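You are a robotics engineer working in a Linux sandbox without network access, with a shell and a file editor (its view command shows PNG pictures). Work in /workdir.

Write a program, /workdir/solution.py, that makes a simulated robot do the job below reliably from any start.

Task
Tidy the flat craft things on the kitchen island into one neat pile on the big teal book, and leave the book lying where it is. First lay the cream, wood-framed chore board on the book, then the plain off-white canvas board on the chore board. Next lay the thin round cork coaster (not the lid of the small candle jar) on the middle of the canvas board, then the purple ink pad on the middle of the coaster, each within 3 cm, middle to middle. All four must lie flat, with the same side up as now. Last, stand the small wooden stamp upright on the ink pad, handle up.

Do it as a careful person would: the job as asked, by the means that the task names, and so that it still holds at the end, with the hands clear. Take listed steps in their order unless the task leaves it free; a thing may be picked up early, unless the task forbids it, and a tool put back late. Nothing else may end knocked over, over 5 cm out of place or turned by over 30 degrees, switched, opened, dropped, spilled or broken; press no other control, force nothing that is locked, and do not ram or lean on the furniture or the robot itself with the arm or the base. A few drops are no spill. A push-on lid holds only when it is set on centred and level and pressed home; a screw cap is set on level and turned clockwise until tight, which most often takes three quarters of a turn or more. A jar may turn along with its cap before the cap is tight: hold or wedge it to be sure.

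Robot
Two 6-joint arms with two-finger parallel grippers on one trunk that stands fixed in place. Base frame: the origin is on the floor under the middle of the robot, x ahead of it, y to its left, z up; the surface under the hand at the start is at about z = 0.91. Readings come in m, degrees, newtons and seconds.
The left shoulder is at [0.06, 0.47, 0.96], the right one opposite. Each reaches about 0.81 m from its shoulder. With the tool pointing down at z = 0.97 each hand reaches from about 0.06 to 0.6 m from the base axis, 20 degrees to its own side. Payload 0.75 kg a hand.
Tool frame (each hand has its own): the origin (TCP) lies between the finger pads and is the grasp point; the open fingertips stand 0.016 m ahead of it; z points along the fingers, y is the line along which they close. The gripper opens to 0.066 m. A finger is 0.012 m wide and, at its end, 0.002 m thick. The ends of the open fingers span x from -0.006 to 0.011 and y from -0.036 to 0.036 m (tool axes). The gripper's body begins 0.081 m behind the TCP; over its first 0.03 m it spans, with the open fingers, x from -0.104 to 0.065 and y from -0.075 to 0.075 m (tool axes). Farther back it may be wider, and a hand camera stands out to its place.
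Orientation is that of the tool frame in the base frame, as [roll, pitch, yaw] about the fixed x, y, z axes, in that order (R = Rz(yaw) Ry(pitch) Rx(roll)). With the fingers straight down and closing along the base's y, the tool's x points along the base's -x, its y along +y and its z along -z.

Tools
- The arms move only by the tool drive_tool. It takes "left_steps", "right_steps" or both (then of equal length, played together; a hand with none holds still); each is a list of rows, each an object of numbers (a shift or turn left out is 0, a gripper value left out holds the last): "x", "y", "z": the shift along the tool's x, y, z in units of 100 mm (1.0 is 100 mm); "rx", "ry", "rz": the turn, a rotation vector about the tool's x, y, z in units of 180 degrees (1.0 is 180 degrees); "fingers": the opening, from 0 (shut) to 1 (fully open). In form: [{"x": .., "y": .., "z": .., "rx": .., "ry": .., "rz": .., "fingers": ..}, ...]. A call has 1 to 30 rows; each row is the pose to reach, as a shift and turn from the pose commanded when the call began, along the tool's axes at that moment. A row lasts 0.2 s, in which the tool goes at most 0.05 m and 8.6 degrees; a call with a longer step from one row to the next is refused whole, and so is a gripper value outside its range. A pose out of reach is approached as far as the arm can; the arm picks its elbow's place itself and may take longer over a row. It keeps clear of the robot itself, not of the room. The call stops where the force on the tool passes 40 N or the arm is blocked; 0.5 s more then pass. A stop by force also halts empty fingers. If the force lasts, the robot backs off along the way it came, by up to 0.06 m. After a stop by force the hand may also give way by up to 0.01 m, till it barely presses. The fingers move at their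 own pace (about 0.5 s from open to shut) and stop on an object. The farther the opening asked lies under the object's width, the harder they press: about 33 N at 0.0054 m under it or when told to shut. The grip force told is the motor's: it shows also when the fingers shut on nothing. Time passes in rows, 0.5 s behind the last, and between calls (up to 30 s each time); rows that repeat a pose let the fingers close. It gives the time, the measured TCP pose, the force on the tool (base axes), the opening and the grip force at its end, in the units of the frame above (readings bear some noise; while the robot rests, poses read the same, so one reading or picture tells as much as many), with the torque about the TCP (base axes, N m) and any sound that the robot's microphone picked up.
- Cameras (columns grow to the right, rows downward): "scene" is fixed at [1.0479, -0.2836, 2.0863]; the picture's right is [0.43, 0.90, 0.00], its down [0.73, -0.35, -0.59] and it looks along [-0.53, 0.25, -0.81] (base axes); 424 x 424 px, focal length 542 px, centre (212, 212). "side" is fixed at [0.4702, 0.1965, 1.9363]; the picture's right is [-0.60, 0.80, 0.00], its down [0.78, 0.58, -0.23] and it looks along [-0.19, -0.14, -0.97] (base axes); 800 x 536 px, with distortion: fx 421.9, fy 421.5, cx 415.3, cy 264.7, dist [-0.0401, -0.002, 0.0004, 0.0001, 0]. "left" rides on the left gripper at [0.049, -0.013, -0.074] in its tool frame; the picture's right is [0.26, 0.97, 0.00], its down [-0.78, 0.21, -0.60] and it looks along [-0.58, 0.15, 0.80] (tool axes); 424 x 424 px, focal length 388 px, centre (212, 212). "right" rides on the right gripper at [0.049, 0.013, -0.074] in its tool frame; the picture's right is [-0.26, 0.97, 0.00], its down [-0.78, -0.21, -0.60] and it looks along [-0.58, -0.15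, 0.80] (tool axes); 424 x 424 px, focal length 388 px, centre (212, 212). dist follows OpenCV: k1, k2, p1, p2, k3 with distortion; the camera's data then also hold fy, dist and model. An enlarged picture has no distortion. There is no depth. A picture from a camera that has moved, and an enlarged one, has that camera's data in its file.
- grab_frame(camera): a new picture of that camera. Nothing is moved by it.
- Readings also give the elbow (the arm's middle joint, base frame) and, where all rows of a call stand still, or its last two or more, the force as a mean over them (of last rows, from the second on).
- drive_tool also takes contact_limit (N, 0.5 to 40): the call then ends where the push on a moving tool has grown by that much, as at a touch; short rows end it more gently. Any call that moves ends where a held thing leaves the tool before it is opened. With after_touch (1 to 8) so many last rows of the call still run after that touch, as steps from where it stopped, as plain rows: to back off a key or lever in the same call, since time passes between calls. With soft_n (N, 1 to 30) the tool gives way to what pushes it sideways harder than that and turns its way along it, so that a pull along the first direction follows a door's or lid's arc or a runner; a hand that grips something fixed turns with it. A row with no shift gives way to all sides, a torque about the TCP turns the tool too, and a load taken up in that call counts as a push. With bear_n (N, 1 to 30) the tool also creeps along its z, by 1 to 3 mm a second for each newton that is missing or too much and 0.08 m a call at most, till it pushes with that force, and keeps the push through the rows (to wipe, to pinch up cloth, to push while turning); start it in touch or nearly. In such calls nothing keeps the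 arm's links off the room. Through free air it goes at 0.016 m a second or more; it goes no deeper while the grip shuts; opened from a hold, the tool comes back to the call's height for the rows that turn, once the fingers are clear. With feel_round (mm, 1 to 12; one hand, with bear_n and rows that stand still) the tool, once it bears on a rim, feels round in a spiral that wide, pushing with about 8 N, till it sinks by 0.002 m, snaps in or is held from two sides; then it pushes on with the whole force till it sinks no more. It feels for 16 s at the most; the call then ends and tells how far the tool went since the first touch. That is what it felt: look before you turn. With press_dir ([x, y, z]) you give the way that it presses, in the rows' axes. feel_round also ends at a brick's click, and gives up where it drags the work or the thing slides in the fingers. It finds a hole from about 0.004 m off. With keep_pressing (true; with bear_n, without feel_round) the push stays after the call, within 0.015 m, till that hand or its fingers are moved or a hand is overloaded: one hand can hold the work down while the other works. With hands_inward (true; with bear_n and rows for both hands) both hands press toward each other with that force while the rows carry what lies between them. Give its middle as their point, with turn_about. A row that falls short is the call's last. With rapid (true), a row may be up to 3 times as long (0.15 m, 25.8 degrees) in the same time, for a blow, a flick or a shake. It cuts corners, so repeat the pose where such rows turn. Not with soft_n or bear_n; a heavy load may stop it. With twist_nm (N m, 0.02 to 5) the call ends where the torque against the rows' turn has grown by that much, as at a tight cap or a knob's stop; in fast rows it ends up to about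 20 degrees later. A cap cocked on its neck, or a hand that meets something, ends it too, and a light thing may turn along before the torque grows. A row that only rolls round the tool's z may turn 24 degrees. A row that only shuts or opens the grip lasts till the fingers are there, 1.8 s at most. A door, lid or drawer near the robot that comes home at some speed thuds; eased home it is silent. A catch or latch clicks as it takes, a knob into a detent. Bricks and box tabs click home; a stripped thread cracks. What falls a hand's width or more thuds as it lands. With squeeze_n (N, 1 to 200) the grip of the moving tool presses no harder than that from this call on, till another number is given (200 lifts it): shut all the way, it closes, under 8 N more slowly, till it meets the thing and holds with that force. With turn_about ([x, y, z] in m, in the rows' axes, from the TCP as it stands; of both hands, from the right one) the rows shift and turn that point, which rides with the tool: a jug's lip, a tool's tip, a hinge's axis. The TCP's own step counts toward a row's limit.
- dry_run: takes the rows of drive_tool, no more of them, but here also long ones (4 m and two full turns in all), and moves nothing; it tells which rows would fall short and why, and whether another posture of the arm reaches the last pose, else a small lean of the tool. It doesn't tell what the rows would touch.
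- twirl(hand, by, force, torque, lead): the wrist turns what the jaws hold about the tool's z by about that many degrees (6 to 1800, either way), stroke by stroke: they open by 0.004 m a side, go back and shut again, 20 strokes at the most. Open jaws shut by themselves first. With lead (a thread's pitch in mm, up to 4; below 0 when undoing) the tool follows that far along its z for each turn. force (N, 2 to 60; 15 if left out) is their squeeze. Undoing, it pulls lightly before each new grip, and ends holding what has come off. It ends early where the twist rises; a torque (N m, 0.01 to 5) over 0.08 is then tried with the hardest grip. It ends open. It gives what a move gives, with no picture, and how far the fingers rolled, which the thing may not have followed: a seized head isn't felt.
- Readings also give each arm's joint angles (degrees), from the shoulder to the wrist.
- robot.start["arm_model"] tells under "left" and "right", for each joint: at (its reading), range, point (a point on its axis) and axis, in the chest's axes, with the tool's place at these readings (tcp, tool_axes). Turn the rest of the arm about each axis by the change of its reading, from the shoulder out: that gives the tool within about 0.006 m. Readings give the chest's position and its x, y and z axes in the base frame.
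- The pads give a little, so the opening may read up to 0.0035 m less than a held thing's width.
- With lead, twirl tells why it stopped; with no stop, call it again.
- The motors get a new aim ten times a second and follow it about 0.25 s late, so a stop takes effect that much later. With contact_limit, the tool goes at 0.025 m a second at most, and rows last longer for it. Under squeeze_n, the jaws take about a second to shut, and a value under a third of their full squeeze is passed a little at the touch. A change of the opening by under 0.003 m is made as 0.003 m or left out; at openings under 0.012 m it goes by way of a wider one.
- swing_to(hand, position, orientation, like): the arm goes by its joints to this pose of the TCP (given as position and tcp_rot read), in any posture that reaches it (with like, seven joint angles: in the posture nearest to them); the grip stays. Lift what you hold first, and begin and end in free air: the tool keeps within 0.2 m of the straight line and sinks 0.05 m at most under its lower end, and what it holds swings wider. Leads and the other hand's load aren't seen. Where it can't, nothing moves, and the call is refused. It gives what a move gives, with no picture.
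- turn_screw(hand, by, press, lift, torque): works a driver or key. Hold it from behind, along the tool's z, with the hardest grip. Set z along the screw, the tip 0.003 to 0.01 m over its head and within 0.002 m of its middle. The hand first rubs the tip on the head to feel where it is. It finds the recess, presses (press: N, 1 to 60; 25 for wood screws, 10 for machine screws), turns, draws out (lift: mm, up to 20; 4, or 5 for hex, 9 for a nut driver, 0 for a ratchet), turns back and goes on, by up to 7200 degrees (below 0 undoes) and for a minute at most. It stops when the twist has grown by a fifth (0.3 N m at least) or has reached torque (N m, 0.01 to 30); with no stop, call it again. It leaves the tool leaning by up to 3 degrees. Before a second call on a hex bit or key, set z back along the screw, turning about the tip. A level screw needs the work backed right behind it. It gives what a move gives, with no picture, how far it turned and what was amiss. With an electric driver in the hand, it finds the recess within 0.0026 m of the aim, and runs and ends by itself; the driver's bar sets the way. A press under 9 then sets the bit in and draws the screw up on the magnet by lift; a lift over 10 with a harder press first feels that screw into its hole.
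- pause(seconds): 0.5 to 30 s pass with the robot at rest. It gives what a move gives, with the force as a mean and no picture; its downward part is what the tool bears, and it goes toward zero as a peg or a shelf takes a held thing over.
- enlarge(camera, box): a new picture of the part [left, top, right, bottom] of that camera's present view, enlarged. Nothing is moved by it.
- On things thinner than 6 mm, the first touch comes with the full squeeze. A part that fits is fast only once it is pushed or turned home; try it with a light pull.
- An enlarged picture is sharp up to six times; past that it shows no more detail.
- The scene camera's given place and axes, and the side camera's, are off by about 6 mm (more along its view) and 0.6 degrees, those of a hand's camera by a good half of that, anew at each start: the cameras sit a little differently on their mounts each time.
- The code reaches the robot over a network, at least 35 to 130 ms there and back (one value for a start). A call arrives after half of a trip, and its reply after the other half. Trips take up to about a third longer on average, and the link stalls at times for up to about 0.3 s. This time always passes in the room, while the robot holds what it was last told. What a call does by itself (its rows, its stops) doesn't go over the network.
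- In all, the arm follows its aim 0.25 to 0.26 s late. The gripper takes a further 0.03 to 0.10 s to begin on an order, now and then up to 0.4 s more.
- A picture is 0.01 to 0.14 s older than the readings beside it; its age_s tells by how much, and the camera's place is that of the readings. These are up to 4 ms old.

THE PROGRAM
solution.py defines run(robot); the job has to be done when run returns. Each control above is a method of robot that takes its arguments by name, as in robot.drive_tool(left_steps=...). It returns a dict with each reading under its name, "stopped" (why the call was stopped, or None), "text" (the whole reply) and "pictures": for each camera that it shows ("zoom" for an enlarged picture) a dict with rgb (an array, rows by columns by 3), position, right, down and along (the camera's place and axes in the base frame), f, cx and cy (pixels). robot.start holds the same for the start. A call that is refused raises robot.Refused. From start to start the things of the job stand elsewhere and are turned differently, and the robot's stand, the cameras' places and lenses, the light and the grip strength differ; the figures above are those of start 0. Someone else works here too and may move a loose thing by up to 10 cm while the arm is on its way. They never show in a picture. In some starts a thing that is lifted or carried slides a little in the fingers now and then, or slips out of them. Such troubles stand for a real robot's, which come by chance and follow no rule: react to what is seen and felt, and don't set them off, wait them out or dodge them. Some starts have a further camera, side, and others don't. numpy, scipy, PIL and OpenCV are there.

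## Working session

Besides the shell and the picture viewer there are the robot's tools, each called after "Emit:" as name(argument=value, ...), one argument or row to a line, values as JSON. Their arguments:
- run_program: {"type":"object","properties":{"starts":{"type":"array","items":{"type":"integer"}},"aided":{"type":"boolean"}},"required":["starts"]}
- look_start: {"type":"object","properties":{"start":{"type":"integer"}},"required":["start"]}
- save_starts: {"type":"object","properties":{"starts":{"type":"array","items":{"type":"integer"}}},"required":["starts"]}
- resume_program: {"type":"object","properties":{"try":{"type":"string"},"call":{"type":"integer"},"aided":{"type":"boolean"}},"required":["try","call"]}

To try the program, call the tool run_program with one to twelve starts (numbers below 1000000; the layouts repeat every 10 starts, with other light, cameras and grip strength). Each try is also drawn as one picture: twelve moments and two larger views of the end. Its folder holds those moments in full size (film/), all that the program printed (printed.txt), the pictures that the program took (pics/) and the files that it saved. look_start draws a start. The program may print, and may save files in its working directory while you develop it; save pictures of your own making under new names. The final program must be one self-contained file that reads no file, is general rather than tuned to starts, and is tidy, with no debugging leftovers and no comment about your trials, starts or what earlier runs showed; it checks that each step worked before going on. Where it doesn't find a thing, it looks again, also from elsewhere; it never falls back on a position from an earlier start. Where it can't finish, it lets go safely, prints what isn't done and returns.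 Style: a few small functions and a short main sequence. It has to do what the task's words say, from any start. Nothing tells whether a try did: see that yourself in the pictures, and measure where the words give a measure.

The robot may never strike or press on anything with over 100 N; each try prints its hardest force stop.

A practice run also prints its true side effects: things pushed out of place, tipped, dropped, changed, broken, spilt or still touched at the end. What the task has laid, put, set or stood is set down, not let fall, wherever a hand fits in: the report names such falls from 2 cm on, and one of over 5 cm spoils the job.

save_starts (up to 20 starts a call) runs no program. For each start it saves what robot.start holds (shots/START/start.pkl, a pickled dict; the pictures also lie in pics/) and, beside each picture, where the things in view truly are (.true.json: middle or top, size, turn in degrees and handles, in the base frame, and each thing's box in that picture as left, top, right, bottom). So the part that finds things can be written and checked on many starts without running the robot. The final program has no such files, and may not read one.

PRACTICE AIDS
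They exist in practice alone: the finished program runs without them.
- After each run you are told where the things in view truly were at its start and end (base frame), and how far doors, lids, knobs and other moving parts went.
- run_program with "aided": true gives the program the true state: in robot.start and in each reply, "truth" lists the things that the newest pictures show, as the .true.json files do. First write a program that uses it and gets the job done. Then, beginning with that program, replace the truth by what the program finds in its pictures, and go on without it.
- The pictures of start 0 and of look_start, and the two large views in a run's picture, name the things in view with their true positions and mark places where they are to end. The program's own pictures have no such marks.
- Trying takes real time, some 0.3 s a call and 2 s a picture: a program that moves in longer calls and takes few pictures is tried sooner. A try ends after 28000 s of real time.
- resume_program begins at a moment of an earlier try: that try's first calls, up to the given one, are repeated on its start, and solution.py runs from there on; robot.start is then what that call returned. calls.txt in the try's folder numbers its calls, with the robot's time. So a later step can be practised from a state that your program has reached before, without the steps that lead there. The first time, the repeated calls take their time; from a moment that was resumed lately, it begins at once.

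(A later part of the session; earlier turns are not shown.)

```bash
        lowest = hanging[:, 2].argmin()
        lying = centre + (level @ self.held)[:3, :3] @ rim[lowest]
        return shifted(frame, lying - hanging[lowest] + clearance * UP)

    def path(self):
        """The poses from just above where the thing lies to just above the goal."""
        start = np.r_[self.thing.centre[:2], max(self.goal[2], self.thing.centre[2])]
        return [self.tool_for(start + (self.goal - start) * k, self.twist * k, self.clearance) for k in np.linspace(0, 1, 7)]

    def works(self, obstacles):
        if not self.arm.postures(self.approach[-1]):
            return False
        path, release = self.path(), self.release()
        self.joints = smooth_track(self.arm, [*self.approach, *path, *release])
        stages = (self.approach, self.opening), ([self.approach[-1], *path, release[0]], self.loose), (release[1:], OPEN)
        if self.joints is None or not all(
                is_clear(self.arm, [poses[0], *route(poses)], obstacles, width) for poses, width in stages):
            return False
        underside = self.thing.rim()[0] * [1, 1, -1]
        swept = np.concatenate([apply(frame @ self.held, underside) for frame in route(path)])
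        return all(thing.distances(swept).min() > 0.008 for thing in obstacles)


class Pinch(Carry):
    """Taking a flat thing by the faces of its overhang, and letting it slide off the lower finger."""

    GRIP_DIP, RELEASE_DIP = math.radians(12), math.radians(55)
    opening, loose, clearance, level, eye = 0.03, 0.013, 0.016, 0.0, None

    def __init__(self, arm, thing, goal, yaw, dip, twist, depth):
        super().__init__(arm, thing, goal, yaw, dip, twist)
        self.roll, self.width = -arm.inward * math.pi / 2, 2 * thing.half[2]
        tip = thing.centre - (thing.radius(yaw) - depth) * heading(yaw)
        grasp = tip_pose(tip, tool_axes(yaw, self.GRIP_DIP, self.roll))
        back = shifted(grasp, -(depth + 0.015) * heading(yaw))
        self.approach = [shifted(back, 0.03 * UP), back, grasp]
        self.held = np.linalg.inv(tip_pose(tip, tool_axes(yaw, 0, self.roll))) @ thing.frame

    def follow(self, seen):
        """The fingers keep their way to the island's edge, so the thing comes to sit differently in them."""
        self.held, self.thing = self.held @ np.linalg.inv(self.thing.frame) @ seen.frame, seen

    def works(self, obstacles):
        short_of_palm = apply(self.held, self.thing.rim()[0])[:, 2].min() > -0.055
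        return short_of_palm and super().works(obstacles)

    def release(self):
        """The poses that land the far edge, spread the fingers, tip the lower one down and draw it out."""
        yaw, landed = self.yaw + self.twist, self.tool_for(self.goal, self.twist, 0)
        down = -np.sign(landed[2, 1])
        poses = [landed, shifted(landed, -down * (OPEN - self.loose) / 2 * landed[:3, 1])]
        finger, depth = np.array([0, down * OPEN / 2, TIP]), self.thing.at(self.held).run(TIP * UP, -UP)
        near_edge = self.goal + tool_axes(yaw, 0, self.roll) @ ((TIP - depth) * UP - self.held[:3, 3])
        start, end = apply(poses[1], finger), near_edge + 0.005 * heading(yaw) + (0.0065 - self.width / 2) * UP
        for k in (1 / 3, 2 / 3, 1):
            axes = tool_axes(yaw, self.dip + k * (self.RELEASE_DIP - self.dip), self.roll)
            poses.append(pose(start + k * (end - start) - axes @ finger, axes))
        return [*poses, shifted(poses[-1], -0.025 * heading(yaw)), shifted(poses[-1], 0.03 * UP - 0.035 * heading(yaw))]


class Grasp(Carry):
    """Taking the ink pad by its long sides or the stamp by its knob, under the eye of the hand's camera."""

    opening, loose, roll = OPEN, OPEN, 0.0

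    def __init__(self, arm, thing, goal, yaw, dip, twist, clearance):
        super().__init__(arm, thing, goal, yaw, dip, twist)
        self.level, self.clearance, self.eye = dip, clearance, arm
        axes = tool_axes(yaw, dip)
        if thing.name == "stamp":
            self.width = 2 * KNOB
            grasp = pose(thing.centre + (thing.half[2] - KNOB) * UP - 0.004 * axes[:, 2], axes)
        else:
            self.width = 2 * thing.half[1]
            grasp = tip_pose(thing.centre + (0.002 + FINGER * math.cos(dip) - thing.half[2]) * UP, axes)
        self.away = -0.025 * axes[:, 2] + 0.015 * UP
        self.approach = [shifted(grasp, self.away), shifted(grasp, -0.018 * axes[:, 2]), grasp]
        self.held = np.linalg.inv(grasp) @ thing.frame

    def follow(self, seen):
        """The fingers go to where the thing is seen."""
        off = (seen.centre - self.thing.centre) * [1, 1, 0]
        self.approach = [shifted(frame, off) for frame in self.approach]
        self.thing = self.thing.at(shifted(self.thing.frame, off))

    def release(self):
        """The poses that land the thing, let it go and leave it."""
        landed = self.tool_for(self.goal, self.twist, 0)
        return [landed, landed, shifted(landed, rot_z(self.twist) @ self.away)]


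def twists(thing, book, period):
    """Turns that leave the thing more or less square with the book, and how far askew."""
    if thing.round or thing.name == "stamp":
        return [(0, twist) for twist in np.radians(np.arange(-90, 91, 15))]
    square = wrap(book.yaw - thing.yaw, period)
    return [(abs(off), twist + off) for twist in (square, square - math.copysign(period, square))
            for off in np.radians([0, -10, 10, -25, 25, -45, 45, -70, 70])]


def pinch_spots(bench, thing, yaw):
    """Where the thing overhangs enough for fingers that come along yaw: a cost, the thing there, the grip's depth."""
    book, (x, y) = bench.things["book"], thing.centre[:2]
    deep, shallow, inside = (0.022, 0.017, 0.014) if thing.round else (0.032, 0.024, 0.022)
    beside = sum(np.ptp(each.outline()[:, 1]) / 2 for each in (book, thing)) + 0.018
    lane = book.centre[1] + math.copysign(beside, y - book.centre[1])
    radius, gap = thing.radius(yaw), 0.005 + 0.008 * abs(math.sin(yaw))
    depth = radius - (x - bench.edge(y) + gap) / math.cos(yaw)
    if depth >= shallow and x - bench.edge(y) > inside and thing.tilt < 0.05 and abs(y - lane) < 0.06:
        yield 10 * max(0, deep - depth), thing, min(depth, deep)
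    inset = (radius - deep) * math.cos(yaw) - gap
    if inset > inside + 0.005:
        yield 0.6, thing.lying((bench.edge(lane) + inset, lane)), deep


def pinches(bench, thing, goal):
    """Ways to pinch the thing at the island's edge, where it lies or after a slide, with their costs."""
    for yaw in np.radians(np.arange(-50, 51, 10)):
        for (extra, lying, depth), arm, (askew, twist), dip in itertools.product(
                pinch_spots(bench, thing, yaw), bench.arms, twists(thing, bench.things["book"], math.pi),
                np.radians([8, 14, 20, 26])):
            cost = extra + 5 * askew + 0.3 * abs(yaw) + 0.15 * abs(twist) + thing.radius(yaw) * (2 + 15 * math.sin(dip))
            yield cost + 2 * apart(arm.shoulder, lying.centre), partial(Pinch, arm, lying, goal, yaw, dip, twist, depth)


def grasps(bench, thing, goal):
    """Ways to grasp the thing where it is, or the ink pad also after a slide, with their costs."""
    book, stamp = bench.things["book"], thing.name == "stamp"
    spots = [(0, thing)] if thing.tilt < 0.2 else []
    if not stamp:
        places = itertools.product(bench.edge(0) + np.arange(0.12, 0.4, 0.06), book.centre[1] + np.arange(-0.2, 0.21, 0.05))
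        spots += [(3 + 10 * apart(place, thing.centre), lying) for place in places
                  if (lying := thing.lying(place)).gap(book) > 0.05]
    for arm, (extra, lying) in itertools.product(bench.arms, spots):
        outward = math.atan2(*(lying.centre - arm.shoulder)[1::-1])
        yaws = outward + np.radians(np.arange(-45, 46, 15)) if stamp else thing.yaw + np.array([0, math.pi])
        for yaw, dip, (askew, twist), clearance in itertools.product(
                yaws, np.radians(np.arange(15 if stamp else 40, 91, 5)), twists(thing, book, math.pi / 2), (0.016, 0.026, 0.04)):
            cost = extra + 0.5 * askew + 0.2 * abs(wrap(yaw - outward)) + 0.1 * abs(twist) + abs(dip - 1.1) + 10 * clearance
            yield cost + apart(arm.shoulder, lying.centre), partial(Grasp, arm, lying, goal, yaw, dip, twist, clearance)


def slides(bench, thing, place):
    """Ways to slide the thing to a place, or to a corner on the way there, with their costs."""
    below, obstacles = supports(thing, bench.others(thing.name)), bench.obstacles(thing.name)
    routes = [[place], [(thing.centre[0], place[1]), place], [(place[0], thing.centre[1]), place]]
    routes = [places for places in routes if apart(places[0], thing.centre) > 0.004 and has_room(thing, places, obstacles)]
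    # Pressed on, the coaster would take the canvas along, and so would a thing that carries another.
    draggable = not bench.covered(thing) and not (thing.round and thing.tilt < 0.05 and thing.top > TOP + 0.02)
    for arm, places, dip in itertools.product(bench.arms, routes, np.radians([90, 75, 60, 45, 30])):
        outward = math.atan2(*(thing.centre - arm.shoulder)[1::-1])
        cost = len(places) - dip + 2 * apart(arm.shoulder, thing.centre)
        for flip in (math.pi, 0) if thing.tilt < 0.05 else ():
            yield cost, partial(Push, arm, thing, places[0], below, flip, dip)
        for aside in (0, -0.6, 0.6) if draggable else ():
            yield cost + (2 if thing.round else 0.7), partial(Drag, arm, thing, places[0], below, outward + aside, dip)


def working(ways, obstacles, whim):
    """Those of the ways that work, the cheapest first; a stretched arm and up to whim at random add to a cost."""
    ready = []
    for k, (cost, make) in enumerate(sorted(((cost + whim * random(), make) for cost, make in ways), key=lambda way: way[0])):
        while ready and ready[0][0] <= cost:
            yield heapq.heappop(ready)[2]
        way = make()
        if way.works(obstacles):
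            heapq.heappush(ready, (cost + 3 * max(0, 0.9 - min(q[2] for q in way.joints)), k, way))
    yield from (way for _, _, way in sorted(ready))


def next_move(bench, thing, goal, whim):
    """The Carry that brings the thing to the goal, or the Slide that has to come first or does it alone."""
    obstacles, flat = bench.obstacles(thing.name), thing.name not in ("ink pad", "stamp")
    on_pile = thing.top > goal[2] and thing.tilt < 0.05
    if on_pile and (flat or bench.covered(thing)):
        return next(working(slides(bench, thing, goal), obstacles, whim), None)
    tried = set()
    for carry in working((pinches if flat else grasps)(bench, thing, goal), obstacles, whim):
        if carry.thing is thing:
            return carry
        if tuple(carry.thing.centre) not in tried:
            tried.add(tuple(carry.thing.centre))
            for slide in working(slides(bench, thing, carry.thing.centre), obstacles, whim):
                return slide
    return None
E
cat > dev/p6_act.py <<'E'


# ---------------------------------------------------------------- moving things

def withdraw(arm, poses):
    """Take the tool through the poses, going on to the next where it is stopped."""
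    for frame in poses:
        with suppress(Trouble):
            arm.move(frame, step=0.012)


def still_there(bench, thing, slack, eye=None):
    """The thing as seen now, with the hand about to touch it."""
    seen = bench.glance(thing, eye)
    if apart(seen.centre, thing.centre) > slack:
        raise Trouble(f"the {thing.name} has moved")
    return seen


def stroke(bench, slide, thing):
    """With the fingers at the thing, slide it along, and a little farther where it is seen to lag."""
    arm = slide.arm
    for _ in range(3):
        lead = (arm.true_pose(arm.goal) - slide.tool_on(thing))[:3, 3] * [1, 1, 0]
        if (slide.place[:2] - thing.centre[:2]) @ slide.forward[:2] < 0.002 or np.linalg.norm(lead) > 0.016:
            return
        arm.move(*(slide.tool_on(station, lead) for station in stations(thing, slide.place, slide.below)[1:]))
        note_arm(arm, 'slid')
        thing = bench.things[thing.name] = bench.glance(thing.lying(slide.place, slide.below))


def shove(bench, slide):
    """Set the fingers to the thing, slide it to its place and lift them off."""
    arm = slide.arm
    arm.travel(slide.joints[0], slide.opening)
    thing = still_there(bench, slide.thing, 0.015)
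    try:
        arm.move(slide.tool_on(thing, slide.off), step=0.012)
        arm.settle(0.002)
        thing = still_there(bench, thing, 0.007)
        arm.move(slide.tool_on(thing, slide.off * [1, 1, 0]), slide.tool_on(thing), step=0.006)
        note_arm(arm, 'pressed')
        stroke(bench, slide, thing)
    finally:
        withdraw(arm, [shifted(arm.tool, slide.off / 2), shifted(arm.tool, slide.off / 2 + 0.02 * UP)])


def reach(bench, carry):
    """Bring the open fingers round the thing, after a look from above and one from close by."""
    arm = carry.arm
    for stage, slack in enumerate((0.015, 0.007)):
        arm.move(carry.approach[stage], step=0.012)
        arm.settle(0.002)
        carry.follow(still_there(bench, carry.thing, slack, carry.eye))
    grasp = carry.approach[-1]
    arm.move(shifted(grasp, -0.008 * grasp[:3, 2]), step=0.012)
    arm.settle()
    arm.move(grasp, step=0.006)
    arm.settle(tries=2)
    note_arm(arm, 'at grasp')
    miss = (np.linalg.inv(grasp) @ arm.tool)[:3, 3]
    if miss[2] < -0.0035:
        raise Trouble(f"the fingers don't get round the {carry.thing.name}")
    carry.held = shifted(carry.held, -miss * [1, 0, 1])


def let_go(carry):
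    """Open the fingers if they hold anything, and back them out the way they came."""
    if carry.arm.width > EMPTY:
        carry.arm.grip(carry.opening)
    withdraw(carry.arm, carry.approach[1::-1])


def take(bench, carry):
    """Close the fingers on the thing."""
    arm = carry.arm
    arm.travel(carry.joints[0], carry.opening)
    try:
        reach(bench, carry)
        arm.grip(0)
        note_arm(arm, 'gripped')
        if arm.width < EMPTY or abs(arm.width - carry.width) > 0.006:
            raise Trouble(f"the fingers have missed the {carry.thing.name}")
    except Trouble:
        let_go(carry)
        raise


def check_hover(bench, carry):
    """See that the thing is still held, how it now sits in the fingers, and that its place on the pile is ready."""
    arm, name = carry.arm, carry.thing.name
    if arm.width < EMPTY:
        raise Trouble(f"the {name} has slipped out")
    bench.things[name] = bench.glance(carry.thing.at(arm.tool @ carry.held), carry.eye, reach=0.03, held=True)
    carry.held = np.linalg.inv(arm.tool) @ bench.things[name].frame
    still_there(bench, bench.things[PILE[carry.thing.rank - 1]], 0.02)
    if arm.track(route([arm.tool, *carry.release()]), arm.goal) is None:
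        raise Trouble(f"the {name} sits too far off in the fingers")


def bring(bench, carry):
    """Carry the thing to just above its place; where that fails, put it back."""
    arm, path = carry.arm, carry.path()
    try:
        arm.move(path[0], step=0.012)
        note_arm(arm, 'lifted')
        arm.move(*path[1:], step=0.02)
        arm.settle()
        note_arm(arm, 'hover')
        check_hover(bench, carry)
    except Trouble:
        bench.things[carry.thing.name] = carry.thing
        arm.grip(0)
        if arm.width > EMPTY:
            reached = np.argmin([np.linalg.norm((frame - arm.tool)[:3, 3]) for frame in path])
            withdraw(arm, [*path[reached::-1], carry.approach[-1]])
            let_go(carry)
        raise


def set_down(bench, carry):
    """Lower the thing onto the pile, open the fingers and take them away."""
    arm = carry.arm
    landed, freed, *away = carry.release()
    bench.things[carry.thing.name] = carry.thing.at(pose(carry.goal, rot_z(carry.thing.yaw + carry.twist)))
    with suppress(Trouble):
        arm.move(shifted(landed, 0.005 * UP), step=0.008)
        arm.settle()
        arm.move(landed, step=0.006)
        arm.settle(tries=1)
    note_arm(arm, 'landed')
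    arm.grip(carry.loose)
    with suppress(Trouble):
        arm.move(freed, step=0.004, opening=(min(OPEN, carry.loose + 0.004), OPEN))
    arm.grip(OPEN)
    withdraw(arm, away)
    note_arm(arm, 'away')


def perform(bench, move):
    note_move(move)
    if isinstance(move, Slide):
        shove(bench, move)
    else:
        take(bench, move)
        bring(bench, move)
        set_down(bench, move)


# ---------------------------------------------------------------- the job

NEAT, NEAR = 0.012, 0.024       # middle to middle: what is aimed for, and what will do
MOVES = 36                      # the most moves that are made in all


def misplaced(bench, tried):
    """The lowest thing that is not in its place on the pile, and that place; None once the pile stands."""
    for below, name in zip(PILE, PILE[1:]):
        base, thing = bench.find(below), bench.find(name)
        goal = np.r_[base.centre[:2], base.top + thing.half[2]]
        nudges = sum(earlier.name == name and apart(earlier.centre, goal) < NEAR for earlier in tried)
        if apart(thing.centre, goal) > (NEAR if nudges >= 3 or bench.covered(thing) else NEAT):
            note('STATE', name, thing.centre - goal, round(math.degrees(wrap(thing.yaw - base.yaw, math.pi))))
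            return thing, goal
    return None


def build_pile(bench):
    """Move the lowest misplaced thing and look at all again, until the pile stands."""
    tried = []
    while job := misplaced(bench, tried):
        thing, goal = job
        repeats = sum(earlier.name == thing.name and apart(earlier.centre, thing.centre) < 0.006 for earlier in tried)
        if repeats > 5 or len(tried) == MOVES:
            raise Trouble(f"the {thing.name} can't be brought to its place")
        tried.append(thing)
        try:
            if move := next_move(bench, thing, goal, whim=0.5 * repeats):
                perform(bench, move)
        except Trouble as trouble:
            print(f"Looking again: {trouble}.")
        bench.refresh()


def run(robot):
    bench = Bench(robot)
    try:
        bench.survey()
        build_pile(bench)
        print("The pile stands.")
    except Trouble as trouble:
        print(f"Not finished: {trouble}.")
        with suppress(Trouble):
            bench.park()
E
python3 - <<'E'
s=open('/workdir/dev/p1_core.py').read()
s=s.replace("from collections import Counter\n","").replace("from functools import partial\n","from functools import partial\nfrom random import random\n")
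s=s.replace("OPEN = 0.066            # the gripper's widest opening\n","OPEN = 0.066            # the gripper's widest opening\nEMPTY = 0.0012          # the opening under which it holds nothing\n")
open('/workdir/dev/p1_core.py','w').write(s)
E
cat > dev/aid2.py <<'E'
def _true(name):
    o=_REC.truth.get(NAMES[name]); return o
def note_seen(tag,score,thing,guess=None):
    o=_true(thing.name); x=[]
    if guess is not None: x+=['vs guess',((thing.centre-guess.centre)*1000).round().astype(int).tolist(),round(math.degrees(wrap(thing.yaw-guess.yaw,math.pi)))]
    if o: t=tthing(_REC.truth,thing.name); x+=['vs truth',((thing.centre-t.centre)*1000).round().astype(int).tolist(),0 if t.round else round(math.degrees(wrap(thing.yaw-t.yaw,math.pi))),'tilt',o['tilt']]
    note('     ',tag,thing.name,round(float(score),2),thing.centre.round(3),round(math.degrees(thing.yaw)),'tilt %d'%math.degrees(thing.tilt) if thing.tilt>.01 else '',*x)
    _SEEN.append((len(_REC.log)-1,tag,float(score),thing.name,thing.frame,None if guess is None else guess.frame,{k:t.frame for k,t in _BENCH[0].things.items()}))
_SEEN=[]; _BENCH=[]
_binit=Bench.__init__
def _init(self,robot): _binit(self,robot); _BENCH.append(self)
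Bench.__init__=_init
def note_arm(a,tag):
    note('  ',tag.ljust(8),'tip',apply(a.tool,[0,0,TIP]),'miss',(a.tool-a.true_pose(a.goal))[:3,3],'F',_REC.last.get(a.side+'_ft_force'),'w',a.width)
def note_survey(b):
    for a in b.arms: note(a.side,np.degrees(a.offset).round(2),a.mount[:3,3],np.degrees(turn_of(a.mount[:3,:3])))
    note('scene',np.degrees(turn_of(b.mount[:3,:3])),b.mount[:3,3]); note('front',np.array(b.front),'cpu',round(_time.process_time()))
def note_move(m):
    if isinstance(m,Slide): note(type(m).__name__,m.thing.name,m.arm.side,np.array(m.place[:2]),m.opening,m.axes[:,2],'cpu',round(_time.process_time()))
    else: note('CARRY',m.thing.name,m.arm.side,np.degrees([m.yaw,m.twist,m.dip]).round(),m.clearance,'cpu',round(_time.process_time()))
E
python3 - <<'E'
s=open('/workdir/dev/wrap.py').read()
s=s.replace("    _pk.dump((_REC.start,_REC.log),open('log.pkl','wb'))","    _pk.dump((_REC.start,_REC.log),open('log.pkl','wb'))\n    if _BENCH: b=_BENCH[0]; _pk.dump(dict(seen=_SEEN,mount=b.mount,granite=b.granite,front=b.front,arms={a.side:(a.offset,a.mount) for a in b.arms}),open('seen.pkl','wb'))")
s=s.replace("            if r.get('sound'): note('SOUND',r['sound'])","            if r.get('sound'): note('SOUND',r['sound'])\n            if r.get('stopped'): note('STOPPED',r['stopped'])")
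open('/workdir/dev/wrap.py','w').write(s)
E
cat > build.sh <<'E'
#!/bin/bash
# build.sh [final]
cd /workdir; P="dev/p1_core.py dev/p2_calib.py dev/p3_things.py dev/p4_see.py dev/p4b_bench.py dev/p5_plan.py dev/p6_act.py"
if [ "$1" = final ]; then cat $P | grep -vE '^\s*note(_[a-z]+)?\(' > solution.py; else cat $P dev/aid.py dev/aid2.py dev/wrap.py > solution.py; fi
python3 -m pyflakes solution.py 2>/dev/null | head; python3 -c "import solution"
E
chmod +x build.sh; ./build.sh; wc -l solution.py
cat > dev/t_plan.py <<'E'
import sys,time; sys.path.insert(0,'/workdir'); sys.path.insert(0,'/workdir/dev')
import common, solution as S, numpy as np
class Rb: pass
for i in range(10):
    r=Rb(); r.start=common.load(i); tr=common.truth(i); b=S.Bench(r)
    b.things=T={n:S.tthing(tr,n) for n in S.NAMES}; book=T['book']; b.front=(0,book.centre[0]-0.155); sup=book
    for n in S.PILE[1:]:
        goal=np.r_[book.centre[:2],sup.top+T[n].half[2]]
        for k in range(4):
            t=T[n]; t0=time.time(); p=S.next_move(b,t,goal,0)
            if isinstance(p,S.Slide):
                print(i,n.ljust(12),p.arm.side,type(p).__name__,(np.array(p.place[:2])-t.centre[:2]).round(3),round(p.opening,3),'dip',round(np.degrees(np.arcsin(-p.axes[2,2]))),'elbow',round(min(q[2] for q in p.joints),2),round(time.time()-t0,1)); T[n]=t.lying(p.place,[]); continue
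            if p: print(i,n.ljust(12),p.arm.side,'phi',round(np.degrees(S.wrap(t.yaw,np.pi))),'in',round(p.thing.centre[0]-b.edge(0),3),'yaw,twist,dip',np.degrees([p.yaw,p.twist,p.dip]).round(),p.clearance,'askew',round(np.degrees(S.wrap(t.yaw+p.twist-book.yaw,np.pi))),'elbow',round(min(q[2] for q in p.joints),2),round(time.time()-t0,1))
            else: print(i,n,'NONE',time.time()-t0)
            break
        sup=T[n]=t.at(S.pose(goal))
E
python3 dev/t_plan.py
```

```text
006_start1 [-0.   0.3] [-1, -1, 0]
006_start3 [-0.   0.3] [-3, -3, -2]
006_start6 [0.  0.3] [-1, -4, -2]
006_start9 [0.  0.3] [-2, -2, -1]
007_start10 [-0.   0.3] [3, 1, 0]
007_start11 [-0.   0.3] [1, 0, 1]
007_start12 [0.  0.3] [0, -2, 1]
007_start14 [-0.   0.3] [0, -1, -1]
007_start15 [-0.   0.3] [0, -1, 0]
007_start16 [0.  0.3] [0, -3, -2]
007_start17 [-0.   0.3] [-2, -3, -2]
007_start18 [-0.   0.3] [0, -2, 0]
1295 solution.py
0 chore board  left Push [-0.021  0.008] 0.042 dip 90 elbow 1.32 0.1
0 chore board  left phi -2 in 0.063 yaw,twist,dip [10.  3.  8.] 0.016 askew 0 elbow 1.36 0.1
0 canvas board right Push [-0.057  0.003] 0.041 dip 75 elbow 0.94 0.1
0 canvas board right phi -18 in 0.073 yaw,twist,dip [ 0. 19.  8.] 0.016 askew 0 elbow 1.11 0.0
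0 coaster      right Push [-0.043  0.244] 0.04 dip 90 elbow 1.67 0.5
0 coaster      right phi -85 in 0.021 yaw,twist,dip [ 0. 30. 26.] 0.016 askew -56 elbow 0.92 0.5
0 ink pad      left phi 5 in 0.364 yaw,twist,dip [ 5. -4. 65.] 0.016 askew 0 elbow 1.06 0.2
0 stamp        left phi 40 in 0.369 yaw,twist,dip [-32.   0.  45.] 0.016 askew 39 elbow 0.93 0.3
1 chore board  left Push [-0.072 -0.006] 0.049 dip 90 elbow 1.27 0.2
1 chore board  left phi 45 in 0.053 yaw,twist,dip [ 20. -44.  14.] 0.016 askew 0 elbow 1.74 0.1
1 canvas board right Push [-0.056  0.02 ] 0.043 dip 90 elbow 1.06 0.1
1 canvas board right phi 1 in 0.068 yaw,twist,dip [0. 0. 8.] 0.016 askew 0 elbow 0.99 0.1
1 coaster      right Push [-0.169  0.233] 0.04 dip 90 elbow 1.56 0.5
1 coaster      right phi -31 in 0.021 yaw,twist,dip [ 0. 15. 26.] 0.016 askew -17 elbow 1.08 0.4
1 ink pad      left Push [-0.198  0.   ] 0.04 dip 60 elbow 0.79 5.0
1 ink pad      left phi 18 in 0.18 yaw,twist,dip [ 18. -17.  65.] 0.016 askew 0 elbow 0.98 0.2
1 stamp        left phi 69 in 0.318 yaw,twist,dip [-29.   0.  65.] 0.016 askew 68 elbow 0.94 0.1
2 chore board  left Push [-0.073  0.004] 0.04 dip 90 elbow 1.54 0.2
2 chore board  left phi -87 in 0.031 yaw,twist,dip [ 30. -92.  14.] 0.016 askew 0 elbow 1.87 0.2
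2 canvas board right Push [-0.013 -0.002] 0.041 dip 75 elbow 1.01 0.1
2 canvas board right phi -4 in 0.069 yaw,twist,dip [10.  5.  8.] 0.016 askew 0 elbow 1.02 0.1
2 coaster      right Push [-0.103  0.228] 0.04 dip 90 elbow 1.61 0.5
2 coaster      right phi 79 in 0.021 yaw,twist,dip [ 0. 30. 26.] 0.016 askew -72 elbow 0.92 0.4
2 ink pad      left phi -87 in 0.353 yaw,twist,dip [273.  -2.  40.] 0.026 askew -90 elbow 0.89 1.4
2 stamp        left phi 14 in 0.349 yaw,twist,dip [-26.   0.  60.] 0.016 askew 13 elbow 0.95 0.1
3 chore board  left Push [-0.036 -0.033] 0.047 dip 90 elbow 1.52 0.2
3 chore board  left phi -16 in 0.061 yaw,twist,dip [-10.  17.  14.] 0.016 askew 0 elbow 1.12 0.1
3 canvas board right Push [-0.068 -0.001] 0.04 dip 60 elbow 1.13 0.1
3 canvas board right phi -2 in 0.068 yaw,twist,dip [0. 3. 8.] 0.016 askew 0 elbow 0.95 0.0
3 coaster      right Push [-0.051  0.22 ] 0.04 dip 90 elbow 1.69 0.5
3 coaster      right phi 45 in 0.021 yaw,twist,dip [ 0. 15. 26.] 0.016 askew 59 elbow 0.9 0.5
3 ink pad      left phi -89 in 0.269 yaw,twist,dip [271.   0.  60.] 0.016 askew -90 elbow 0.88 0.2
3 stamp        left phi -38 in 0.384 yaw,twist,dip [-47. -15.  25.] 0.016 askew -54 elbow 0.68 2.0
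4 chore board  left Push [-0.028 -0.007] 0.052 dip 90 elbow 1.68 0.2
4 chore board  left phi 65 in 0.05 yaw,twist,dip [ 40. -64.  14.] 0.016 askew 0 elbow 1.92 0.1
4 canvas board right Push [-0.082  0.006] 0.044 dip 75 elbow 1.2 0.3
4 canvas board right phi 22 in 0.03 yaw,twist,dip [ 30. -21.   8.] 0.016 askew 0 elbow 0.85 0.1
4 coaster      right Push [-0.09   0.239] 0.04 dip 90 elbow 1.63 0.5
4 coaster      right phi -77 in 0.021 yaw,twist,dip [ 0. 30. 26.] 0.016 askew -48 elbow 0.92 0.4
4 ink pad      left phi 33 in 0.364 yaw,twist,dip [ 33. -22.  70.] 0.016 askew 10 elbow 0.64 1.3
4 stamp        left phi 67 in 0.268 yaw,twist,dip [-22.   0.  65.] 0.016 askew 66 elbow 1.27 0.1
5 chore board  left Push [-0.034 -0.014] 0.051 dip 90 elbow 1.66 0.3
5 chore board  left phi 73 in 0.057 yaw,twist,dip [ 40. -72.  14.] 0.016 askew 0 elbow 1.93 0.1
5 canvas board right Push [-0.072  0.019] 0.04 dip 75 elbow 1.08 0.2
5 canvas board right phi -6 in 0.07 yaw,twist,dip [10.  7.  8.] 0.016 askew 0 elbow 1.07 0.1
5 coaster      right Push [-0.032  0.223] 0.04 dip 90 elbow 1.67 0.5
5 coaster      right phi -3 in 0.021 yaw,twist,dip [ 0. 30. 26.] 0.016 askew 26 elbow 0.92 0.4
5 ink pad      left phi -13 in 0.277 yaw,twist,dip [-13.  14.  65.] 0.016 askew 0 elbow 1.26 0.2
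5 stamp        left phi -83 in 0.382 yaw,twist,dip [-26.   0.  50.] 0.016 askew -84 elbow 0.94 0.3
6 chore board  left Push [-0.052 -0.033] 0.051 dip 90 elbow 1.66 0.2
6 chore board  left phi -19 in 0.067 yaw,twist,dip [20. 20. 14.] 0.016 askew 0 elbow 0.95 0.1
6 canvas board right Push [-0.044  0.018] 0.043 dip 75 elbow 1.06 0.2
6 canvas board left phi 1 in 0.068 yaw,twist,dip [0. 0. 8.] 0.016 askew 0 elbow 1.24 0.1
6 coaster      right Push [-0.171  0.248] 0.04 dip 90 elbow 1.35 0.8
6 coaster      left phi -84 in 0.021 yaw,twist,dip [ 0.  0. 26.] 0.016 askew -85 elbow 1.33 0.6
6 ink pad      left phi 18 in 0.355 yaw,twist,dip [ 18. -17.  65.] 0.016 askew 0 elbow 1.2 0.2
6 stamp        left phi 19 in 0.338 yaw,twist,dip [-29.   0.  60.] 0.016 askew 18 elbow 0.89 0.1
7 chore board  left Push [-0.047 -0.016] 0.042 dip 90 elbow 1.26 0.2
7 chore board  left phi 38 in 0.061 yaw,twist,dip [ 10. -37.  14.] 0.016 askew 0 elbow 1.84 0.1
7 canvas board right Push [-0.035  0.004] 0.04 dip 60 elbow 1.12 0.1
7 canvas board right phi -12 in 0.074 yaw,twist,dip [10. 13.  8.] 0.016 askew 0 elbow 1.07 0.1
7 coaster      right Push [-0.092  0.228] 0.04 dip 90 elbow 1.47 1.0
7 coaster      left phi -82 in 0.021 yaw,twist,dip [ 0.  0. 26.] 0.016 askew -83 elbow 0.96 1.2
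7 ink pad      left phi -50 in 0.301 yaw,twist,dip [310. -39.  65.] 0.016 askew -90 elbow 1.08 0.1
7 stamp        left phi -40 in 0.395 yaw,twist,dip [-17.   0.  45.] 0.016 askew -41 elbow 0.87 0.8
8 chore board  left Push [-0.096  0.005] 0.044 dip 90 elbow 1.26 0.2
8 chore board  left phi 61 in 0.062 yaw,twist,dip [ 20. -60.  14.] 0.016 askew 0 elbow 1.99 0.0
8 canvas board right Push [-0.045  0.008] 0.04 dip 75 elbow 1.11 0.1
8 canvas board right phi 0 in 0.067 yaw,twist,dip [10.  1.  8.] 0.016 askew 0 elbow 0.91 0.1
8 coaster      right Push [-0.138  0.236] 0.04 dip 90 elbow 1.58 0.5
8 coaster      right phi 84 in 0.021 yaw,twist,dip [ 0. 30. 26.] 0.016 askew -67 elbow 0.92 0.4
8 ink pad      left phi -38 in 0.359 yaw,twist,dip [-38.  39.  65.] 0.026 askew 0 elbow 1.12 0.2
8 stamp        left phi -84 in 0.315 yaw,twist,dip [-24.   0.  65.] 0.016 askew -85 elbow 1.14 0.0
9 chore board  left Push [-0.077 -0.033] 0.048 dip 90 elbow 1.32 0.1
9 chore board  left phi -16 in 0.067 yaw,twist,dip [ 0. 17. 14.] 0.016 askew 0 elbow 0.93 0.1
9 canvas board right Push [-0.093  0.01 ] 0.04 dip 90 elbow 1.17 0.2
9 canvas board right phi -90 in 0.037 yaw,twist,dip [ 0. 91. 14.] 0.016 askew 0 elbow 1.25 0.1
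9 coaster      right Push [-0.167  0.233] 0.04 dip 90 elbow 1.57 0.5
9 coaster      right phi 84 in 0.021 yaw,twist,dip [ 0. 15. 26.] 0.016 askew -82 elbow 1.08 0.4
9 ink pad      left phi 26 in 0.402 yaw,twist,dip [ 26. -25.  40.] 0.016 askew 0 elbow 0.92 0.3
9 stamp        left phi 41 in 0.364 yaw,twist,dip [-32.   0.  45.] 0.016 askew 40 elbow 0.94 0.3
```

```bash
cd /workdir; ./build.sh
grep -n "truth" solution.py | head
```

```text
1225:def tthing(truth,n):
1226:    o=truth[NAMES[n]]; yaw=math.radians(o['yaw']+(90 if n=='chore board' else 0)); c=list(o['centre'])
1230:    o=_REC.truth.get(NAMES[name]); return o
1234:    if o: t=tthing(_REC.truth,thing.name); x+=['vs truth',((thing.centre-t.centre)*1000).round().astype(int).tolist(),0 if t.round else round(math.degrees(wrap(thing.yaw-t.yaw,math.pi))),'tilt',o['tilt']]
1255:        s._r=robot; s.start=robot.start; s.Refused=robot.Refused; s.log=[]; s.truth={}; s.old=[]; s.opts={}
1261:        for o in r.get('truth',[]) or []: s.truth[o['name']]=o
```

Emit:
run_program(
  starts=[20,22,24,28],
  aided=true,
)

```text
start 20: the program ran to its end; ended at 360 s after 402 calls; force stops 5, the hardest at 55 N; side effects: none; picture: runs/011_start20/film.png
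truly, at the start (base frame, m): chore board middle [0.344, 0.251, 0.913], turned 88.0 degrees; first atlas book middle [0.415, 0.08, 0.924], turned -179.0 degrees; canvas board middle [0.39, -0.131, 0.912], turned 162.0 degrees; cork coaster middle [0.324, -0.317, 0.913], turned -85.0 degrees; ink pad middle [0.624, 0.292, 0.916], turned 5.0 degrees; chore stamp middle [0.629, 0.12, 0.939], turned -140.0 degrees; cork candle lid middle [0.58, -0.265, 0.968], turned 90.0 degrees; cedar candle middle [0.58, -0.265, 0.935], turned 115.0 degrees
truly, at the end (base frame, m): chore board middle [0.411, 0.082, 0.941], turned 91.0 degrees; first atlas book middle [0.415, 0.08, 0.924], turned -66.0 degrees; canvas board middle [0.411, 0.081, 0.946], turned -179.0 degrees; cork coaster middle [0.411, 0.081, 0.951], turned -57.0 degrees; ink pad middle [0.413, 0.084, 0.96], turned -1.0 degrees; chore stamp middle [0.423, 0.084, 0.995], turned -140.0 degrees; hobnail glass middle [0.45, -0.59, 0.804], turned 90.0 degrees
truly, parts that move: thermometer power key slides from 0 (shut) to 2 (open) mm: -0 at the start, -0 to -0 on the way, -0 at the end
Looking again: the left arm was stopped: stopped in row 2 (left hand): the force on the tool passed its limit at 49 N (the readings are from after the
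Looking again: the left arm was stopped: stopped in row 2 (left hand): the force on the tool passed its limit at 41 N (the readings are from after the
Looking again: the left arm was stopped: stopped in row 2 (left hand): the force on the tool passed its limit at 40 N (the readings are from after the
Looking again: the left arm was stopped: stopped in row 2 (left hand): the force on the tool passed its limit at 41 N (the readings are from after the
Looking again: the left arm was stopped: stopped in row 2 (left hand): the force on the tool passed its limit at 55 N (the readings are from after the
The pile stands.

start 22: the program ran to its end; ended at 417 s after 416 calls; force stops 0; side effects: none; picture: runs/011_start22/film.png
truly, at the start (base frame, m): chore board middle [0.364, 0.285, 0.913], turned 3.0 degrees; first atlas book middle [0.415, 0.08, 0.924], turned -179.0 degrees; canvas board middle [0.342, -0.104, 0.912], turned -4.0 degrees; cork coaster middle [0.384, -0.301, 0.913], turned 79.0 degrees; ink pad middle [0.613, 0.3, 0.916], turned 93.0 degrees; chore stamp middle [0.609, 0.207, 0.939], turned 14.0 degrees; cork candle lid middle [0.58, -0.265, 0.968], turned 90.0 degrees; cedar candle middle [0.58, -0.265, 0.935], turned 115.0 degrees
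truly, at the end (base frame, m): chore board middle [0.411, 0.094, 0.941], turned -86.0 degrees; first atlas book middle [0.415, 0.08, 0.924], turned -82.0 degrees; canvas board middle [0.405, 0.096, 0.946], turned 1.0 degrees; cork coaster middle [0.407, 0.097, 0.951], turned 127.0 degrees; ink pad middle [0.411, 0.1, 0.96], turned 89.0 degrees; chore stamp middle [0.408, 0.1, 0.995], turned 12.0 degrees; hobnail glass middle [0.45, -0.59, 0.804], turned 90.0 degrees
truly, parts that move: thermometer power key slides from 0 (shut) to 2 (open) mm: -0 at the start, -0 to -0 on the way, -0 at the end
Looking again: the coaster has moved.
Looking again: the ink pad has moved.
Looking again: the ink pad has moved.
Looking again: the ink pad has moved.
Looking again: the ink pad has moved.
Looking again: the ink pad has moved.
The pile stands.

start 24: the program ran to its end; ended at 185 s after 195 calls; force stops 0; side effects: none; picture: runs/011_start24/film.png
truly, at the start (base frame, m): chore board middle [0.338, 0.313, 0.913], turned 155.0 degrees; first atlas book middle [0.415, 0.08, 0.924], turned -179.0 degrees; canvas board middle [0.372, -0.139, 0.912], turned -158.0 degrees; cork coaster middle [0.371, -0.312, 0.913], turned -77.0 degrees; ink pad middle [0.624, 0.288, 0.916], turned 33.0 degrees; chore stamp middle [0.528, 0.281, 0.939], turned 67.0 degrees; cork candle lid middle [0.58, -0.265, 0.968], turned 90.0 degrees; cedar candle middle [0.58, -0.265, 0.935], turned 115.0 degrees
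truly, at the end (base frame, m): chore board middle [0.417, 0.082, 0.941], turned 90.0 degrees; first atlas book middle [0.415, 0.08, 0.924], turned -69.0 degrees; canvas board middle [0.377, 0.109, 0.946], turned -179.0 degrees; cork coaster middle [0.371, -0.312, 0.913], turned -77.0 degrees; ink pad middle [0.624, 0.288, 0.916], turned 33.0 degrees; chore stamp middle [0.528, 0.281, 0.939], turned 67.0 degrees
Not finished: the book is not to be found.

start 28: the program ran to its end; ended at 418 s after 425 calls; force stops 3, the hardest at 48 N; side effects: none; picture: runs/011_start28/film.png
truly, at the start (base frame, m): chore board middle [0.418, 0.302, 0.913], turned -29.0 degrees; first atlas book middle [0.415, 0.08, 0.924], turned -179.0 degrees; canvas board middle [0.372, -0.107, 0.912], turned 180.0 degrees; cork coaster middle [0.419, -0.309, 0.913], turned 84.0 degrees; ink pad middle [0.619, 0.329, 0.916], turned -38.0 degrees; chore stamp middle [0.575, 0.242, 0.939], turned 96.0 degrees; cork candle lid middle [0.58, -0.265, 0.968], turned 90.0 degrees; cedar candle middle [0.58, -0.265, 0.935], turned 115.0 degrees
truly, at the end (base frame, m): chore board middle [0.411, 0.073, 0.941], turned -87.0 degrees; first atlas book middle [0.415, 0.08, 0.924], turned 90.0 degrees; canvas board middle [0.41, 0.073, 0.946], turned -179.0 degrees; cork coaster middle [0.414, 0.072, 0.951], turned 112.0 degrees; ink pad middle [0.424, 0.08, 0.96], turned 0.0 degrees; chore stamp middle [0.426, 0.079, 0.995], turned 95.0 degrees; hobnail glass middle [0.45, -0.59, 0.804], turned 90.0 degrees
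truly, parts that move: thermometer power key slides from 0 (shut) to 2 (open) mm: -0 at the start, -0 to -0 on the way, -0 at the end
Looking again: the left arm was stopped: stopped in row 2 (left hand): the force on the tool passed its limit at 40 N (the readings are from after the
Looking again: the left arm was stopped: stopped in row 2 (left hand): the force on the tool passed its limit at 48 N (the readings are from after the
Looking again: the coaster has moved.
Looking again: the right arm was stopped: stopped in row 3 (right hand): the force on the tool passed its limit at 40 N (the readings are from after t
The pile stands.
```

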